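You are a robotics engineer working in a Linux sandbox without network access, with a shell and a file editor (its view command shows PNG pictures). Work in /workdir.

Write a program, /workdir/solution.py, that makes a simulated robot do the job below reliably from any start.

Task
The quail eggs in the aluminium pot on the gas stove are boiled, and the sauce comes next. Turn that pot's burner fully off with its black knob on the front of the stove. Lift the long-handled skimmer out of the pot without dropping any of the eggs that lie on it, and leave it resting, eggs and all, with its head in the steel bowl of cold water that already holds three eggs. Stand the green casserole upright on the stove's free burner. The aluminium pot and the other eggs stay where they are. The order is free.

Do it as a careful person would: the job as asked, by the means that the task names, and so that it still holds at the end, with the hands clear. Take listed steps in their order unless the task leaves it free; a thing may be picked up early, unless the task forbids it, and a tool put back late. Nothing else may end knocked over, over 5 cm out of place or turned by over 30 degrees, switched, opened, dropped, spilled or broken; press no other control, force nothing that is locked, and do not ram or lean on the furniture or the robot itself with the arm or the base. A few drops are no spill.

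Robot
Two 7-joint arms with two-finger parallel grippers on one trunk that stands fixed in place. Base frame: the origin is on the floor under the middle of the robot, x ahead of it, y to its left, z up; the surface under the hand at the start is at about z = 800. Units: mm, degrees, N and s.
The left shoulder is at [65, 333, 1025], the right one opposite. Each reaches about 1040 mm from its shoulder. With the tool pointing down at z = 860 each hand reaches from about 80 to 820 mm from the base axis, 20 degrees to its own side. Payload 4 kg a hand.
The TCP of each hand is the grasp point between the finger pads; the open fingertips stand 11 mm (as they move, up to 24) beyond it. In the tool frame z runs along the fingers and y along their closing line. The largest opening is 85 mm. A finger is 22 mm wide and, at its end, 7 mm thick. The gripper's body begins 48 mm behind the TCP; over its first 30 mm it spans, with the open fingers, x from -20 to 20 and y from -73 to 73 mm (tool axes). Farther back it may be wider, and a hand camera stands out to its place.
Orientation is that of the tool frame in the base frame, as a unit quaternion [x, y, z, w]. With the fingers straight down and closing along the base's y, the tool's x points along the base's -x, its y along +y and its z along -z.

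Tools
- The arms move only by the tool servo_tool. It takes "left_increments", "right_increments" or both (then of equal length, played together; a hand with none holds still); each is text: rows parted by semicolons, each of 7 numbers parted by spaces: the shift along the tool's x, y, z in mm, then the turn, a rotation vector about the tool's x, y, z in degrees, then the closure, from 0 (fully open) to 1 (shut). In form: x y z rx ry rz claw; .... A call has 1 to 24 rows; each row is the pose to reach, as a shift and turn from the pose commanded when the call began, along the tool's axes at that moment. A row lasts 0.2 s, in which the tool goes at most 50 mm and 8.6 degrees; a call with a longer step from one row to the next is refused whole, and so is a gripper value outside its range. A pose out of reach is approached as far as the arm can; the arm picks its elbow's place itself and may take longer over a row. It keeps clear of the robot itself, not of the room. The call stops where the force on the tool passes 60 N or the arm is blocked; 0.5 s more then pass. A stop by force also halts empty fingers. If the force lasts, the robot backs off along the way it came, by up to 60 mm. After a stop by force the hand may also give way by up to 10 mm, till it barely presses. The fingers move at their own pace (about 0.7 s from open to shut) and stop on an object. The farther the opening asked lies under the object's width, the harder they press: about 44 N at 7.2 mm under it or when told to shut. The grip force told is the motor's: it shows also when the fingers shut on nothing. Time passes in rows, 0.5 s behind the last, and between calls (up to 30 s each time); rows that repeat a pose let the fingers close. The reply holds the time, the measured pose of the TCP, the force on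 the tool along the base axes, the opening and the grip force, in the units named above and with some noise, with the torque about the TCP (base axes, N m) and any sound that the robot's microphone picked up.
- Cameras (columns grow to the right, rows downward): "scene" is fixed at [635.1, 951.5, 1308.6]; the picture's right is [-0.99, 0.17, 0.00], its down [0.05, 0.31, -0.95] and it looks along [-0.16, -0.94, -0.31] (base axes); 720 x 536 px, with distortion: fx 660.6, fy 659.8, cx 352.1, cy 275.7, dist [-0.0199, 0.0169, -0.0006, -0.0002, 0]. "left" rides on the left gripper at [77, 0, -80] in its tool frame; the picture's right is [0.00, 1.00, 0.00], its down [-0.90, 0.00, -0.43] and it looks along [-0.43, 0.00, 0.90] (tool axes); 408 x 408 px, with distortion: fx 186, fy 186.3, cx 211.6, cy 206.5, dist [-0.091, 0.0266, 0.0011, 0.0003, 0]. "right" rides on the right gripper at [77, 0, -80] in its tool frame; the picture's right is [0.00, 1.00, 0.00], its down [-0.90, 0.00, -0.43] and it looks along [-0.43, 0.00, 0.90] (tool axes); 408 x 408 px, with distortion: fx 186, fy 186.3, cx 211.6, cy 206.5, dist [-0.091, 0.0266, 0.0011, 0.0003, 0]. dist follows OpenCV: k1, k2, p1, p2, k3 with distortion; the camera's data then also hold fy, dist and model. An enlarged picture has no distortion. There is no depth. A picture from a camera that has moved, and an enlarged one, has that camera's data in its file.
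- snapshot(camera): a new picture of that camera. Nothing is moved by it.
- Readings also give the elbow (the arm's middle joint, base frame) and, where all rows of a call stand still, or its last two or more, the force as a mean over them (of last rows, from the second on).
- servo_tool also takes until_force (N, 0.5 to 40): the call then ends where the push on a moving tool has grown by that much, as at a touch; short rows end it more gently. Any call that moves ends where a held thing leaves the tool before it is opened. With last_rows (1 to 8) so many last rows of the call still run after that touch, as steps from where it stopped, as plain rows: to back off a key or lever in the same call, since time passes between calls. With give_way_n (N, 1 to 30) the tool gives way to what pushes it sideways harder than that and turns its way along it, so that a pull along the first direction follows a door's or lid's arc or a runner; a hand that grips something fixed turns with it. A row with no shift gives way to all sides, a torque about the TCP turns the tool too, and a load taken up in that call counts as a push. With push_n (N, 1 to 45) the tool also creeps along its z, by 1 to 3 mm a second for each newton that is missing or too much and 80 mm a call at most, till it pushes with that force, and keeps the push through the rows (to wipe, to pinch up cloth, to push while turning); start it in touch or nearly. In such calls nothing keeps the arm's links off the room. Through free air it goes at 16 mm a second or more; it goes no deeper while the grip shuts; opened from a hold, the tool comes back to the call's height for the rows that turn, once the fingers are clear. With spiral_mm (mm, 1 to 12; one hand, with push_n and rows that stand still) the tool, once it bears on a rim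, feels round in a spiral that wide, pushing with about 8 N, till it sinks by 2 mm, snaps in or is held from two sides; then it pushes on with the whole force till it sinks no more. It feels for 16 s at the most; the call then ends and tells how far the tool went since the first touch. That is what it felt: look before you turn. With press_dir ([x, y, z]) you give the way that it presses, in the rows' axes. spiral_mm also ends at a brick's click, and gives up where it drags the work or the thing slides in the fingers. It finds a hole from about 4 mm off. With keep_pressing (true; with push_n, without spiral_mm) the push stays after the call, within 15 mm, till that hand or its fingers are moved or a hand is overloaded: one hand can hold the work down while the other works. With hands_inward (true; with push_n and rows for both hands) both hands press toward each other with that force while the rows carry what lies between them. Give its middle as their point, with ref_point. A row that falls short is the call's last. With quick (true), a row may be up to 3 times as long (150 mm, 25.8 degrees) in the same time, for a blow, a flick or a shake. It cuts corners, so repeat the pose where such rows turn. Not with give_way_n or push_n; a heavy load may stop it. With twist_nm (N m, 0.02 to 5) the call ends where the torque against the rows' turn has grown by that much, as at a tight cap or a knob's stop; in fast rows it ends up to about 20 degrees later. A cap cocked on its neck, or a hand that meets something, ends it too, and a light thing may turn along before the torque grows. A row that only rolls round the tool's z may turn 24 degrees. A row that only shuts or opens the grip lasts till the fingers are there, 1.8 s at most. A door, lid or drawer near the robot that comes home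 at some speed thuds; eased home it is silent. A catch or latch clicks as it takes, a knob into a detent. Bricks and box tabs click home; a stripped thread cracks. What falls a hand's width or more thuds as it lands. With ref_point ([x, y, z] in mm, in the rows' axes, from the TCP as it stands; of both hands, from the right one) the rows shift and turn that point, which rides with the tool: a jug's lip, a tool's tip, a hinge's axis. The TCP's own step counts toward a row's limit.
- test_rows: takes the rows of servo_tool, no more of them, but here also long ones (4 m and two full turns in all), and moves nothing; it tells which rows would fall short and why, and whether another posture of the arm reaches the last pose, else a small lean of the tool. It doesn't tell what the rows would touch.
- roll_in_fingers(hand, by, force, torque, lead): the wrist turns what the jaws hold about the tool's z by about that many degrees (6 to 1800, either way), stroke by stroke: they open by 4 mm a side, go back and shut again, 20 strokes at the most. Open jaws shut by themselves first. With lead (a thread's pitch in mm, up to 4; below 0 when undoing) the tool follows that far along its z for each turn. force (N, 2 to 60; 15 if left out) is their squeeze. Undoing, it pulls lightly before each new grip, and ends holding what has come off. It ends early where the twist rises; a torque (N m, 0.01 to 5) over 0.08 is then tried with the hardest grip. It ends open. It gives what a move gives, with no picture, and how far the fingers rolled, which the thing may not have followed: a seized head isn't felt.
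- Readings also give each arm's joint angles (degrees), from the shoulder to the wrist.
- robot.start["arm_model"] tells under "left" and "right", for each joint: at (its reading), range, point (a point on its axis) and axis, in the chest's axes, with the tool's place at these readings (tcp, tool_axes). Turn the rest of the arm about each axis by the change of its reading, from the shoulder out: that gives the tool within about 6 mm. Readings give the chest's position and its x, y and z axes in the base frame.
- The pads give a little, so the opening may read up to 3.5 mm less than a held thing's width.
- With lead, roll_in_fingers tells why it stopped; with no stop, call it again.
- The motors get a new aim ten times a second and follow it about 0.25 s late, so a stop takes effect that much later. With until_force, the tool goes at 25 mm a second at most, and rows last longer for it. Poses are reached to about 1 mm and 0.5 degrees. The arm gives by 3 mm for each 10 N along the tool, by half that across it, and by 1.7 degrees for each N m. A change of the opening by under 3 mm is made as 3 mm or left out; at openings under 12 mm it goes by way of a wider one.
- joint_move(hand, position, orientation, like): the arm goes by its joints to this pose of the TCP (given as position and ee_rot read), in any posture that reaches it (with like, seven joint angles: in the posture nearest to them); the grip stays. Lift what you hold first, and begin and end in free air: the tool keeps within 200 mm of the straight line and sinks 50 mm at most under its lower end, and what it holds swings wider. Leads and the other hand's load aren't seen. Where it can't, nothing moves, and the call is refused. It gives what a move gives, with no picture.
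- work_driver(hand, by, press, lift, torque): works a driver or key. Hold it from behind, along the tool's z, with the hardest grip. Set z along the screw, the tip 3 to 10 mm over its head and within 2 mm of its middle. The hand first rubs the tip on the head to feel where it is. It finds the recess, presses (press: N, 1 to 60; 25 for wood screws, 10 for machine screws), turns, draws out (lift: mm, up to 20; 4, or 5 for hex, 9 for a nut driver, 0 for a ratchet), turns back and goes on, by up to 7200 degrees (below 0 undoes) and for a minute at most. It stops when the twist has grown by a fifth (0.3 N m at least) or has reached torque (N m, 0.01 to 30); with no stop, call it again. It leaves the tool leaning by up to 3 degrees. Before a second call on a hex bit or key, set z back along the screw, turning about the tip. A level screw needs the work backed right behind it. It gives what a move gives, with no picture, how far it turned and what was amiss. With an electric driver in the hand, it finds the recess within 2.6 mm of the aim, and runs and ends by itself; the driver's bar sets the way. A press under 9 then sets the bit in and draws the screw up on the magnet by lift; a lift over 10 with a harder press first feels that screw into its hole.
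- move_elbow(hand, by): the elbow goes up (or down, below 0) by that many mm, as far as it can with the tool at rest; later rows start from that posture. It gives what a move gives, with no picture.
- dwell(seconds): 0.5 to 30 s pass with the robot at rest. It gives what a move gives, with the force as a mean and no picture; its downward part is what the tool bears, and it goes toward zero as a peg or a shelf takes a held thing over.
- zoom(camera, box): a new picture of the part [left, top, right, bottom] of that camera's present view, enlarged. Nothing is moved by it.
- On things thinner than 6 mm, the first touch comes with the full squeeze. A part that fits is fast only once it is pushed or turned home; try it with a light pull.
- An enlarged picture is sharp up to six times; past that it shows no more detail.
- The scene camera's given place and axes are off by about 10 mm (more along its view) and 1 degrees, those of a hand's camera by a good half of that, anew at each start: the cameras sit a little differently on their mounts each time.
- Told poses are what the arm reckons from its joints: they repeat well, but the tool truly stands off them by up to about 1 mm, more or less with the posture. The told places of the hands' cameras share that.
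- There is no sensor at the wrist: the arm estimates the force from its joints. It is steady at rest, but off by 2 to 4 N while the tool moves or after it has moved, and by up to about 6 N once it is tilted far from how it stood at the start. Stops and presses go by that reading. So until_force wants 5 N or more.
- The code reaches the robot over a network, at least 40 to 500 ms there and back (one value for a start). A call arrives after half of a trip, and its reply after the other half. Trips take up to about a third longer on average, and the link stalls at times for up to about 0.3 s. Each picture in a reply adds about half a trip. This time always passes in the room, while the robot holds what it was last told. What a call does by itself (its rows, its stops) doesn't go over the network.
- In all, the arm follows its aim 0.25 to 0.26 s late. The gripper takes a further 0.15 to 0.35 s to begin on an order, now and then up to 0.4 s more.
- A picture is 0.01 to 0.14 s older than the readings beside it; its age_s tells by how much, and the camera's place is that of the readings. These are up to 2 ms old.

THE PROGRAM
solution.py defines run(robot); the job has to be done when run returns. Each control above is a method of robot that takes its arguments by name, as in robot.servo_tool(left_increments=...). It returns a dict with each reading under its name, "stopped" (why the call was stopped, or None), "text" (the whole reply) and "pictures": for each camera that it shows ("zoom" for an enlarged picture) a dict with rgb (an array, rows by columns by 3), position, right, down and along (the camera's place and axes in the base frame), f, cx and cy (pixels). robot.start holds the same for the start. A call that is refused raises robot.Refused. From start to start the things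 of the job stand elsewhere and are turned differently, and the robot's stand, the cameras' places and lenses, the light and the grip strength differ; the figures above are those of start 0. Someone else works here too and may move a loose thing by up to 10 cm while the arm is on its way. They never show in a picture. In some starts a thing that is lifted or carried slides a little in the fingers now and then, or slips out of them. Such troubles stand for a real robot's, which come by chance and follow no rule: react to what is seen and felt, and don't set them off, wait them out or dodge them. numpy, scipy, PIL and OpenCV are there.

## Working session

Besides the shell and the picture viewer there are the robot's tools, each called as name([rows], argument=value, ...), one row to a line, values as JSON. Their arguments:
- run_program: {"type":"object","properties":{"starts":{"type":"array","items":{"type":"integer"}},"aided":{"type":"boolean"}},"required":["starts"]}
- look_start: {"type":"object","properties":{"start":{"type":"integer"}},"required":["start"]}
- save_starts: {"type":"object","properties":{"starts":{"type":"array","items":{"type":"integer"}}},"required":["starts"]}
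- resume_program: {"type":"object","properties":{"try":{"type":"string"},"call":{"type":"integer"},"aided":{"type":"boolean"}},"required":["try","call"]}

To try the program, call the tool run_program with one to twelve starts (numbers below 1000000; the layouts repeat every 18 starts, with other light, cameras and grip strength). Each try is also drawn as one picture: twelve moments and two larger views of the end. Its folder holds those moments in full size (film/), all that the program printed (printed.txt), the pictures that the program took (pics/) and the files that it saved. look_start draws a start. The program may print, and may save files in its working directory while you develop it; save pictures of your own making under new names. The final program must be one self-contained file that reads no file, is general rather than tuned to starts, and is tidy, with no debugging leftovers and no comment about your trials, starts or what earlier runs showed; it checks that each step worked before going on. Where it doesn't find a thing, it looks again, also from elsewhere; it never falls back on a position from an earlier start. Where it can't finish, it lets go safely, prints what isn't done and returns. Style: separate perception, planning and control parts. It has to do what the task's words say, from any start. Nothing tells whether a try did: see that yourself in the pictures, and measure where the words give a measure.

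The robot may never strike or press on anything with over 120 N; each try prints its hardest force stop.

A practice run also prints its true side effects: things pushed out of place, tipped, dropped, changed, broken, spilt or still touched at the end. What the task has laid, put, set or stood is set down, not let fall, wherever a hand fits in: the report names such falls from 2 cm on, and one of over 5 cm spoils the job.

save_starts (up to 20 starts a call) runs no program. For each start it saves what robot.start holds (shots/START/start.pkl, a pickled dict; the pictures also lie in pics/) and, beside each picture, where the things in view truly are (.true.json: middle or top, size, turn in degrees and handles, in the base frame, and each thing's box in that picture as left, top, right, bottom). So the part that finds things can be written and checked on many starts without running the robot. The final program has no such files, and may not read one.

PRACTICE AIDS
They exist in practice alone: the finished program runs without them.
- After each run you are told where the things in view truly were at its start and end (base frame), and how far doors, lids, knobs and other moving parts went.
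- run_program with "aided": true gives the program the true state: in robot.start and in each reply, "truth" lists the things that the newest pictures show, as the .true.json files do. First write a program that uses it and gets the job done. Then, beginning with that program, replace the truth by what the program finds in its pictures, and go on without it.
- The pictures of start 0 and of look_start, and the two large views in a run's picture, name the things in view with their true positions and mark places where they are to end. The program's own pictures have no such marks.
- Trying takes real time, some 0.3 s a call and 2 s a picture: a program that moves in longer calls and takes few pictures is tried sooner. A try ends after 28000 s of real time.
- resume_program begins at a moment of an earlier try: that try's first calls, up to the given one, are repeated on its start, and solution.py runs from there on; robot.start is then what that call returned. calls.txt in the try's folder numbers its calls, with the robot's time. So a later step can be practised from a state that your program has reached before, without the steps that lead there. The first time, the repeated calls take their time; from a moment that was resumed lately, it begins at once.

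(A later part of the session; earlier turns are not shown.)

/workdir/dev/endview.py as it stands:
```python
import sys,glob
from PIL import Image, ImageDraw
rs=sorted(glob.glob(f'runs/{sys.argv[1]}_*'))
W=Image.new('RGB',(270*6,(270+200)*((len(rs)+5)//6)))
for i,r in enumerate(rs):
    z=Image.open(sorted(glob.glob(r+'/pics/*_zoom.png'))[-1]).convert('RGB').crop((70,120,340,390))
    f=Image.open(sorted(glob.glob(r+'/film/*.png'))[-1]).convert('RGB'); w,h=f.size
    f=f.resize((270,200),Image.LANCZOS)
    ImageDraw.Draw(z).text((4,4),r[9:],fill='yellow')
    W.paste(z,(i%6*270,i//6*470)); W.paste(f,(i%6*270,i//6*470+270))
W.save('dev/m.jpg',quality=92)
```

run_program(starts=[600,601,602,603,604,605,606,607,608,609,610,611])

```text
start 600: the program ran to its end; ended at 201 s after 95 calls; force stops 0; side effects: none; picture: runs/057_start600/film.png
truly, at the start (base frame, mm): left burner knob middle [539.0, 200.0, 851.0], turned to 100.0 degrees (shut 0.0, open 160.0); skimmer middle [735.0, 113.0, 1042.0], turned -121.0 degrees; steel bowl middle [368.0, 172.0, 843.0], turned -122.0 degrees; green casserole middle [328.0, -230.0, 865.0], turned 0.0 degrees; right burner top [765.0, -168.0, 928.0], turned -90.0 degrees; right burner knob middle [539.0, -168.0, 851.0], turned to 0.0 degrees (shut 0.0, open 160.0); lid middle [510.0, -400.0, 931.0], turned -100.0 degrees
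truly, at the end (base frame, mm): left burner knob middle [539.0, 200.0, 851.0], turned to 0.0 degrees (shut 0.0, open 160.0); skimmer middle [376.0, 70.0, 897.0], turned -84.0 degrees; steel bowl middle [368.0, 172.0, 843.0], turned -122.0 degrees; green casserole middle [768.0, -174.0, 993.0], turned -108.0 degrees; right burner knob middle [539.0, -168.0, 851.0], turned to 0.0 degrees (shut 0.0, open 160.0); lid middle [510.0, -400.0, 931.0], turned -100.0 degrees; single cream carton middle [510.0, -400.0, 866.0], turned -100.0 degrees; quail egg middle [391.0, 217.0, 858.0], turned -4.0 degrees; quail egg middle [362.0, 222.0, 855.0], turned 79.0 degrees; quail egg middle [337.0, 212.0, 856.0], turned 80.0 degrees; quail egg middle [400.0, 193.0, 854.0], turned 141.0 degrees; quail egg middle [359.0, 193.0, 847.0], turned -14.0 degrees
truly, parts that move: left burner knob turns from 0 (shut) to 160 (open) degrees: 100 at the start, -0 to 100 on the way, 0 at the end; right burner knob turns from 0 (shut) to 160 (open) degrees: 0 at the start, 0 to 0 on the way, 0 at the end
Done: turning the burner off.
Done: standing the casserole on the free burner.
Done: laying the skimmer in the bowl.

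start 601: the program ran to its end; ended at 190 s after 95 calls; force stops 0; side effects: none; picture: runs/057_start601/film.png
truly, at the start (base frame, mm): left burner knob middle [539.0, 200.0, 851.0], turned to 100.0 degrees (shut 0.0, open 160.0); skimmer middle [735.0, 113.0, 1042.0], turned -121.0 degrees; steel bowl middle [348.0, 197.0, 843.0], turned 123.0 degrees; green casserole middle [318.0, -358.0, 865.0], turned -81.0 degrees; right burner top [765.0, -168.0, 928.0], turned -90.0 degrees; right burner knob middle [539.0, -168.0, 851.0], turned to 0.0 degrees (shut 0.0, open 160.0); lid middle [510.0, -400.0, 931.0], turned -100.0 degrees; single cream carton middle [510.0, -400.0, 866.0], turned -100.0 degrees
truly, at the end (base frame, mm): left burner knob middle [539.0, 200.0, 851.0], turned to 0.0 degrees (shut 0.0, open 160.0); skimmer middle [359.0, 92.0, 898.0], turned -86.0 degrees; steel bowl middle [348.0, 197.0, 843.0], turned 123.0 degrees; green casserole middle [766.0, -169.0, 993.0], turned 78.0 degrees; right burner knob middle [539.0, -168.0, 851.0], turned to 0.0 degrees (shut 0.0, open 160.0); lid middle [510.0, -400.0, 931.0], turned -100.0 degrees; quail egg middle [372.0, 238.0, 856.0], turned -6.0 degrees; quail egg middle [343.0, 244.0, 856.0], turned 76.0 degrees; quail egg middle [318.0, 233.0, 860.0], turned 82.0 degrees; quail egg middle [380.0, 214.0, 851.0], turned 145.0 degrees; quail egg middle [339.0, 215.0, 849.0], turned -13.0 degrees; single cream carton middle [510.0, -400.0, 866.0], turned -100.0 degrees; quail egg middle [313.0, 202.0, 854.0], turned 92.0 degrees; quail egg middle [368.0, 187.0, 848.0], turned -124.0 degrees
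truly, parts that move: left burner knob turns from 0 (shut) to 160 (open) degrees: 100 at the start, -0 to 100 on the way, 0 at the end; right burner knob turns from 0 (shut) to 160 (open) degrees: 0 at the start, 0 to 0 on the way, 0 at the end
Done: turning the burner off.
Done: standing the casserole on the free burner.
Done: laying the skimmer in the bowl.

start 602: the program ran to its end; ended at 207 s after 94 calls; force stops 0; side effects: none; picture: runs/057_start602/film.png
truly, at the start (base frame, mm): left burner knob middle [539.0, 200.0, 851.0], turned to 100.0 degrees (shut 0.0, open 160.0); skimmer middle [735.0, 113.0, 1042.0], turned -121.0 degrees; steel bowl middle [335.0, 109.0, 843.0], turned 136.0 degrees; green casserole middle [380.0, -220.0, 865.0], turned -90.0 degrees; right burner top [765.0, -168.0, 928.0], turned -90.0 degrees; right burner knob middle [539.0, -168.0, 851.0], turned to 0.0 degrees (shut 0.0, open 160.0); quail egg middle [758.0, 222.0, 981.0], turned 59.0 degrees; aluminium pot middle [765.0, 200.0, 984.0], turned -90.0 degrees; lid middle [510.0, -400.0, 931.0], turned -100.0 degrees; quail egg middle [777.0, 247.0, 985.0], turned 59.0 degrees; quail egg middle [772.0, 196.0, 975.0], turned 122.0 degrees; quail egg middle [787.0, 220.0, 975.0], turned -60.0 degrees; pan support middle [765.0, 187.0, 910.0], turned -90.0 degrees
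truly, at the end (base frame, mm): left burner knob middle [539.0, 200.0, 851.0], turned to 0.0 degrees (shut 0.0, open 160.0); skimmer middle [348.0, 6.0, 898.0], turned -87.0 degrees; steel bowl middle [335.0, 109.0, 843.0], turned 136.0 degrees; green casserole middle [765.0, -168.0, 993.0], turned 120.0 degrees; lid middle [510.0, -400.0, 931.0], turned -100.0 degrees; right burner knob middle [539.0, -168.0, 851.0], turned to 0.0 degrees (shut 0.0, open 160.0); single cream carton middle [510.0, -400.0, 866.0], turned -100.0 degrees
truly, parts that move: left burner knob turns from 0 (shut) to 160 (open) degrees: 100 at the start, 0 to 100 on the way, 0 at the end; right burner knob turns from 0 (shut) to 160 (open) degrees: 0 at the start, 0 to 0 on the way, 0 at the end
Done: turning the burner off.
Done: standing the casserole on the free burner.
Done: laying the skimmer in the bowl.

start 603: the program ran to its end; ended at 187 s after 94 calls; force stops 0; side effects: none; picture: runs/057_start603/film.png
truly, at the start (base frame, mm): left burner knob middle [539.0, 200.0, 851.0], turned to 100.0 degrees (shut 0.0, open 160.0); skimmer middle [735.0, 113.0, 1042.0], turned -121.0 degrees; steel bowl middle [376.0, 101.0, 843.0], turned 19.0 degrees; green casserole middle [380.0, -220.0, 865.0], turned -90.0 degrees; right burner top [765.0, -168.0, 928.0], turned -90.0 degrees; right burner knob middle [539.0, -168.0, 851.0], turned to 0.0 degrees (shut 0.0, open 160.0); lid middle [510.0, -400.0, 931.0], turned -100.0 degrees
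truly, at the end (base frame, mm): left burner knob middle [539.0, 200.0, 851.0], turned to 0.1 degrees (shut 0.0, open 160.0); skimmer middle [379.0, -2.0, 898.0], turned -86.0 degrees; steel bowl middle [376.0, 101.0, 843.0], turned 19.0 degrees; green casserole middle [765.0, -170.0, 993.0], turned 122.0 degrees; lid middle [510.0, -400.0, 931.0], turned -100.0 degrees; right burner knob middle [539.0, -168.0, 851.0], turned to 0.0 degrees (shut 0.0, open 160.0); single cream carton middle [510.0, -400.0, 866.0], turned -100.0 degrees
truly, parts that move: left burner knob turns from 0 (shut) to 160 (open) degrees: 100 at the start, -0 to 100 on the way, 0.1 at the end; right burner knob turns from 0 (shut) to 160 (open) degrees: 0 at the start, 0 to 0 on the way, 0 at the end; top counter unit drawer slides from 0 (shut) to 475 (open) mm: 0 at the start, 0 to 0 on the way, 0 at the end; second counter unit drawer slides from 0 (shut) to 475 (open) mm: 0 at the start, 0 to 0 on the way, 0 at the end
Done: turning the burner off.
Done: standing the casserole on the free burner.
Done: laying the skimmer in the bowl.

start 604: the program ran to its end; ended at 208 s after 103 calls; force stops 0; side effects: none; picture: runs/057_start604/film.png
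truly, at the start (base frame, mm): left burner knob middle [589.0, 150.0, 851.0], turned to 100.0 degrees (shut 0.0, open 160.0); skimmer middle [785.0, 63.0, 1042.0], turned -121.0 degrees; steel bowl middle [422.0, 190.0, 843.0], turned 108.0 degrees; green casserole middle [412.0, -176.0, 865.0], turned 179.0 degrees; right burner top [815.0, -218.0, 928.0], turned -90.0 degrees; right burner knob middle [589.0, -218.0, 851.0], turned to 0.0 degrees (shut 0.0, open 160.0); lid middle [560.0, -450.0, 931.0], turned -100.0 degrees; single cream carton middle [560.0, -450.0, 866.0], turned -100.0 degrees
truly, at the end (base frame, mm): left burner knob middle [589.0, 150.0, 851.0], turned to 0.0 degrees (shut 0.0, open 160.0); skimmer middle [416.0, 87.0, 897.0], turned -91.0 degrees; steel bowl middle [422.0, 190.0, 843.0], turned 108.0 degrees; green casserole middle [816.0, -225.0, 993.0], turned 110.0 degrees; right burner knob middle [589.0, -218.0, 851.0], turned to 0.0 degrees (shut 0.0, open 160.0); quail egg middle [418.0, 240.0, 856.0], turned 70.0 degrees; quail egg middle [392.0, 232.0, 859.0], turned 76.0 degrees; quail egg middle [446.0, 231.0, 859.0], turned -11.0 degrees; lid middle [560.0, -450.0, 931.0], turned -100.0 degrees; quail egg middle [411.0, 212.0, 849.0], turned -19.0 degrees; quail egg middle [453.0, 207.0, 854.0], turned 137.0 degrees; quail egg middle [384.0, 202.0, 852.0], turned 87.0 degrees; quail egg middle [438.0, 182.0, 849.0], turned -131.0 degrees; quail egg middle [408.0, 186.0, 845.0], turned 149.0 degrees
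truly, parts that move: left burner knob turns from 0 (shut) to 160 (open) degrees: 100 at the start, -0 to 100 on the way, 0 at the end; right burner knob turns from 0 (shut) to 160 (open) degrees: 0 at the start, 0 to 0 on the way, 0 at the end; top counter unit drawer slides from 0 (shut) to 475 (open) mm: 0 at the start, 0 to 0 on the way, 0 at the end; second counter unit drawer slides from 0 (shut) to 475 (open) mm: 0 at the start, 0 to 0 on the way, 0 at the end
Done: turning the burner off.
Done: standing the casserole on the free burner.
Done: laying the skimmer in the bowl.

start 605: the program ran to its end; ended at 243 s after 101 calls; force stops 0; side effects: none; picture: runs/057_start605/film.png
truly, at the start (base frame, mm): left burner knob middle [539.0, 250.0, 851.0], turned to 100.0 degrees (shut 0.0, open 160.0); skimmer middle [735.0, 163.0, 1042.0], turned -121.0 degrees; steel bowl middle [418.0, 305.0, 843.0], turned -7.0 degrees; green casserole middle [316.0, -153.0, 865.0], turned 102.0 degrees; right burner top [765.0, -118.0, 928.0], turned -90.0 degrees; right burner knob middle [539.0, -118.0, 851.0], turned to 0.0 degrees (shut 0.0, open 160.0); lid middle [510.0, -350.0, 931.0], turned -100.0 degrees; burner cap middle [765.0, -118.0, 908.0], turned -90.0 degrees; pan support middle [772.0, -128.0, 910.0], turned -54.0 degrees; single cream carton middle [510.0, -350.0, 866.0], turned -100.0 degrees; gas stove middle [736.0, 60.0, 855.0], turned -90.0 degrees
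truly, at the end (base frame, mm): left burner knob middle [539.0, 250.0, 851.0], turned to 0.0 degrees (shut 0.0, open 160.0); skimmer middle [400.0, 205.0, 898.0], turned -91.0 degrees; steel bowl middle [399.0, 309.0, 843.0], turned -7.0 degrees; green casserole middle [766.0, -123.0, 993.0], turned -90.0 degrees; quail egg middle [397.0, 358.0, 857.0], turned 68.0 degrees; quail egg middle [371.0, 350.0, 862.0], turned 77.0 degrees; quail egg middle [426.0, 350.0, 856.0], turned -9.0 degrees; quail egg middle [390.0, 330.0, 850.0], turned -18.0 degrees; quail egg middle [432.0, 325.0, 851.0], turned 141.0 degrees; quail egg middle [363.0, 320.0, 856.0], turned 87.0 degrees; right burner knob middle [539.0, -118.0, 851.0], turned to 0.0 degrees (shut 0.0, open 160.0); quail egg middle [416.0, 300.0, 848.0], turned -131.0 degrees; quail egg middle [386.0, 304.0, 846.0], turned 150.0 degrees; lid middle [510.0, -350.0, 931.0], turned -100.0 degrees
truly, parts that move: left burner knob turns from 0 (shut) to 160 (open) degrees: 100 at the start, -0 to 100 on the way, 0 at the end; right burner knob turns from 0 (shut) to 160 (open) degrees: 0 at the start, 0 to 0 on the way, 0 at the end; top counter unit drawer slides from 0 (shut) to 475 (open) mm: 0 at the start, 0 to 0 on the way, 0 at the end
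Done: turning the burner off.
Done: standing the casserole on the free burner.
Done: laying the skimmer in the bowl.

start 606: the program ran to its end; ended at 228 s after 94 calls; force stops 0; side effects: none; picture: runs/057_start606/film.png
truly, at the start (base frame, mm): left burner knob middle [539.0, 200.0, 851.0], turned to 100.0 degrees (shut 0.0, open 160.0); skimmer middle [735.0, 113.0, 1042.0], turned -121.0 degrees; steel bowl middle [413.0, 337.0, 843.0], turned -97.0 degrees; green casserole middle [328.0, -76.0, 865.0], turned 108.0 degrees; right burner top [765.0, -168.0, 928.0], turned -90.0 degrees; right burner knob middle [539.0, -168.0, 851.0], turned to 0.0 degrees (shut 0.0, open 160.0); lid middle [510.0, -400.0, 931.0], turned -100.0 degrees; single cream carton middle [510.0, -400.0, 866.0], turned -100.0 degrees; quail egg middle [758.0, 222.0, 981.0], turned 59.0 degrees
truly, at the end (base frame, mm): left burner knob middle [539.0, 200.0, 851.0], turned to 0.0 degrees (shut 0.0, open 160.0); skimmer middle [410.0, 235.0, 897.0], turned -91.0 degrees; steel bowl middle [413.0, 337.0, 843.0], turned -97.0 degrees; green casserole middle [766.0, -174.0, 993.0], turned -90.0 degrees; quail egg middle [439.0, 380.0, 858.0], turned -9.0 degrees; quail egg middle [411.0, 388.0, 855.0], turned 72.0 degrees; quail egg middle [384.0, 380.0, 858.0], turned 74.0 degrees; quail egg middle [445.0, 355.0, 853.0], turned 139.0 degrees; quail egg middle [404.0, 360.0, 848.0], turned -20.0 degrees; quail egg middle [377.0, 350.0, 852.0], turned 86.0 degrees; quail egg middle [430.0, 330.0, 848.0], turned -131.0 degrees; quail egg middle [401.0, 335.0, 844.0], turned 149.0 degrees; right burner knob middle [539.0, -168.0, 851.0], turned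 to 0.0 degrees (shut 0.0, open 160.0)
truly, parts that move: left burner knob turns from 0 (shut) to 160 (open) degrees: 100 at the start, 0 to 100 on the way, 0 at the end; right burner knob turns from 0 (shut) to 160 (open) degrees: 0 at the start, 0 to 0 on the way, 0 at the end
Done: turning the burner off.
Done: standing the casserole on the free burner.
Done: laying the skimmer in the bowl.

start 607: the program ran to its end; ended at 217 s after 94 calls; force stops 0; side effects: none; picture: runs/057_start607/film.png
truly, at the start (base frame, mm): left burner knob middle [539.0, 200.0, 851.0], turned to 100.0 degrees (shut 0.0, open 160.0); skimmer middle [735.0, 113.0, 1042.0], turned -121.0 degrees; steel bowl middle [357.0, 143.0, 843.0], turned 123.0 degrees; green casserole middle [380.0, -220.0, 865.0], turned -90.0 degrees; right burner top [765.0, -168.0, 928.0], turned -90.0 degrees; right burner knob middle [539.0, -168.0, 851.0], turned to 0.0 degrees (shut 0.0, open 160.0); lid middle [510.0, -400.0, 931.0], turned -100.0 degrees; single cream carton middle [510.0, -400.0, 866.0], turned -100.0 degrees
truly, at the end (base frame, mm): left burner knob middle [539.0, 200.0, 851.0], turned to 0.0 degrees (shut 0.0, open 160.0); skimmer middle [365.0, 39.0, 898.0], turned -89.0 degrees; steel bowl middle [357.0, 143.0, 843.0], turned 123.0 degrees; green casserole middle [767.0, -169.0, 993.0], turned 120.0 degrees; lid middle [510.0, -400.0, 931.0], turned -100.0 degrees; right burner knob middle [539.0, -168.0, 851.0], turned to 0.0 degrees (shut 0.0, open 160.0); single cream carton middle [510.0, -400.0, 866.0], turned -100.0 degrees; quail egg middle [356.0, 191.0, 855.0], turned 74.0 degrees; quail egg middle [385.0, 184.0, 855.0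], turned -6.0 degrees; quail egg middle [330.0, 183.0, 860.0], turned 66.0 degrees
truly, parts that move: left burner knob turns from 0 (shut) to 160 (open) degrees: 100 at the start, -0 to 100 on the way, 0 at the end; right burner knob turns from 0 (shut) to 160 (open) degrees: 0 at the start, 0 to 0 on the way, 0 at the end
Done: turning the burner off.
Done: standing the casserole on the free burner.
Done: laying the skimmer in the bowl.

start 608: the program ran to its end; ended at 223 s after 94 calls; force stops 0; side effects: none; picture: runs/057_start608/film.png
truly, at the start (base frame, mm): left burner knob middle [539.0, 250.0, 851.0], turned to 100.0 degrees (shut 0.0, open 160.0); skimmer middle [735.0, 163.0, 1042.0], turned -121.0 degrees; steel bowl middle [314.0, 266.0, 843.0], turned 138.0 degrees; green casserole middle [332.0, -255.0, 865.0], turned 89.0 degrees; right burner top [765.0, -118.0, 928.0], turned -90.0 degrees; lid middle [510.0, -350.0, 931.0], turned -100.0 degrees; right burner knob middle [539.0, -118.0, 851.0], turned to 0.0 degrees (shut 0.0, open 160.0); single cream carton middle [510.0, -350.0, 866.0], turned -100.0 degrees
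truly, at the end (base frame, mm): left burner knob middle [539.0, 250.0, 851.0], turned to 0.0 degrees (shut 0.0, open 160.0); skimmer middle [330.0, 165.0, 898.0], turned -86.0 degrees; steel bowl middle [314.0, 266.0, 843.0], turned 138.0 degrees; green casserole middle [768.0, -116.0, 993.0], turned -89.0 degrees; quail egg middle [339.0, 310.0, 852.0], turned -5.0 degrees; right burner knob middle [539.0, -118.0, 851.0], turned to 0.0 degrees (shut 0.0, open 160.0); quail egg middle [310.0, 316.0, 854.0], turned 73.0 degrees; quail egg middle [285.0, 306.0, 861.0], turned 83.0 degrees; quail egg middle [347.0, 286.0, 847.0], turned 148.0 degrees; quail egg middle [305.0, 287.0, 849.0], turned -14.0 degrees; lid middle [510.0, -350.0, 931.0], turned -100.0 degrees; quail egg middle [280.0, 274.0, 856.0], turned 94.0 degrees; quail egg middle [334.0, 259.0, 845.0], turned -125.0 degrees; quail egg middle [304.0, 261.0, 845.0], turned 157.0 degrees
truly, parts that move: left burner knob turns from 0 (shut) to 160 (open) degrees: 100 at the start, -0 to 100 on the way, 0 at the end; right burner knob turns from 0 (shut) to 160 (open) degrees: 0 at the start, 0 to 0 on the way, 0 at the end
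Done: turning the burner off.
Done: standing the casserole on the free burner.
Done: laying the skimmer in the bowl.

start 609: the program ran to its end; ended at 210 s after 95 calls; force stops 0; side effects: none; picture: runs/057_start609/film.png
truly, at the start (base frame, mm): left burner knob middle [539.0, 150.0, 851.0], turned to 100.0 degrees (shut 0.0, open 160.0); skimmer middle [735.0, 63.0, 1042.0], turned -121.0 degrees; steel bowl middle [321.0, 250.0, 843.0], turned 10.0 degrees; green casserole middle [365.0, -107.0, 865.0], turned 93.0 degrees; right burner top [765.0, -218.0, 928.0], turned -90.0 degrees; right burner knob middle [539.0, -218.0, 851.0], turned to 0.0 degrees (shut 0.0, open 160.0)
truly, at the end (base frame, mm): left burner knob middle [539.0, 150.0, 851.0], turned to 0.0 degrees (shut 0.0, open 160.0); skimmer middle [331.0, 162.0, 892.0], turned -86.0 degrees; steel bowl middle [321.0, 250.0, 843.0], turned 10.0 degrees; green casserole middle [767.0, -222.0, 993.0], turned -109.0 degrees; quail egg middle [347.0, 310.0, 859.0], turned -6.0 degrees; quail egg middle [319.0, 316.0, 858.0], turned 75.0 degrees; quail egg middle [356.0, 286.0, 853.0], turned 139.0 degrees; quail egg middle [293.0, 306.0, 860.0], turned 81.0 degrees; right burner knob middle [539.0, -218.0, 851.0], turned to 0.0 degrees (shut 0.0, open 160.0); quail egg middle [315.0, 288.0, 849.0], turned -15.0 degrees; quail egg middle [343.0, 259.0, 848.0], turned -125.0 degrees; quail egg middle [288.0, 275.0, 852.0], turned 92.0 degrees; quail egg middle [314.0, 262.0, 844.0], turned 153.0 degrees
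truly, parts that move: left burner knob turns from 0 (shut) to 160 (open) degrees: 100 at the start, -0 to 100 on the way, 0 at the end; right burner knob turns from 0 (shut) to 160 (open) degrees: 0 at the start, 0 to 0 on the way, 0 at the end
Done: turning the burner off.
Done: standing the casserole on the free burner.
Done: laying the skimmer in the bowl.

start 610: the program ran to its end; ended at 237 s after 95 calls; force stops 0; side effects: none; picture: runs/057_start610/film.png
truly, at the start (base frame, mm): left burner knob middle [539.0, 200.0, 851.0], turned to 100.0 degrees (shut 0.0, open 160.0); skimmer middle [735.0, 113.0, 1042.0], turned -121.0 degrees; steel bowl middle [315.0, 22.0, 843.0], turned 55.0 degrees; green casserole middle [299.0, -312.0, 865.0], turned 92.0 degrees; right burner top [765.0, -168.0, 928.0], turned -90.0 degrees; right burner knob middle [539.0, -168.0, 851.0], turned to 0.0 degrees (shut 0.0, open 160.0); lid middle [510.0, -400.0, 931.0], turned -100.0 degrees; single cream carton middle [510.0, -400.0, 866.0], turned -100.0 degrees
truly, at the end (base frame, mm): left burner knob middle [539.0, 200.0, 851.0], turned to 0.0 degrees (shut 0.0, open 160.0); skimmer middle [331.0, -79.0, 897.0], turned -82.0 degrees; steel bowl middle [315.0, 22.0, 843.0], turned 55.0 degrees; green casserole middle [767.0, -174.0, 993.0], turned -90.0 degrees; lid middle [510.0, -400.0, 931.0], turned -100.0 degrees; single cream carton middle [510.0, -400.0, 866.0], turned -100.0 degrees; right burner knob middle [539.0, -168.0, 851.0], turned to 0.0 degrees (shut 0.0, open 160.0)
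truly, parts that move: left burner knob turns from 0 (shut) to 160 (open) degrees: 100 at the start, -0 to 100 on the way, 0 at the end; right burner knob turns from 0 (shut) to 160 (open) degrees: 0 at the start, 0 to 0 on the way, 0 at the end
Done: turning the burner off.
Done: standing the casserole on the free burner.
Done: laying the skimmer in the bowl.

start 611: the program ran to its end; ended at 189 s after 95 calls; force stops 0; side effects: none; picture: runs/057_start611/film.png
truly, at the start (base frame, mm): left burner knob middle [539.0, 150.0, 851.0], turned to 100.0 degrees (shut 0.0, open 160.0); skimmer middle [735.0, 63.0, 1042.0], turned -121.0 degrees; steel bowl middle [358.0, 129.0, 843.0], turned 178.0 degrees; green casserole middle [340.0, -206.0, 865.0], turned -70.0 degrees; right burner top [765.0, -218.0, 928.0], turned -90.0 degrees; right burner knob middle [539.0, -218.0, 851.0], turned to 0.0 degrees (shut 0.0, open 160.0); lid middle [510.0, -450.0, 931.0], turned -100.0 degrees
truly, at the end (base frame, mm): left burner knob middle [539.0, 150.0, 851.0], turned to 0.0 degrees (shut 0.0, open 160.0); skimmer middle [366.0, 39.0, 892.0], turned -89.0 degrees; steel bowl middle [358.0, 129.0, 843.0], turned 178.0 degrees; green casserole middle [765.0, -219.0, 993.0], turned 90.0 degrees; right burner knob middle [539.0, -218.0, 851.0], turned to 0.0 degrees (shut 0.0, open 160.0); lid middle [510.0, -450.0, 931.0], turned -100.0 degrees; single cream carton middle [510.0, -450.0, 866.0], turned -100.0 degrees; quail egg middle [361.0, 190.0, 845.0], turned 62.0 degrees; quail egg middle [389.0, 182.0, 846.0], turned -4.0 degrees
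truly, parts that move: left burner knob turns from 0 (shut) to 160 (open) degrees: 100 at the start, -0 to 100 on the way, 0 at the end; right burner knob turns from 0 (shut) to 160 (open) degrees: 0 at the start, 0 to 0 on the way, 0 at the end
Done: turning the burner off.
Done: standing the casserole on the free burner.
Done: laying the skimmer in the bowl.
```

```bash
cd /workdir && python3 dev/endview.py 057 && cp dev/m.jpg dev/m2.jpg
```

```text
(no output)
```

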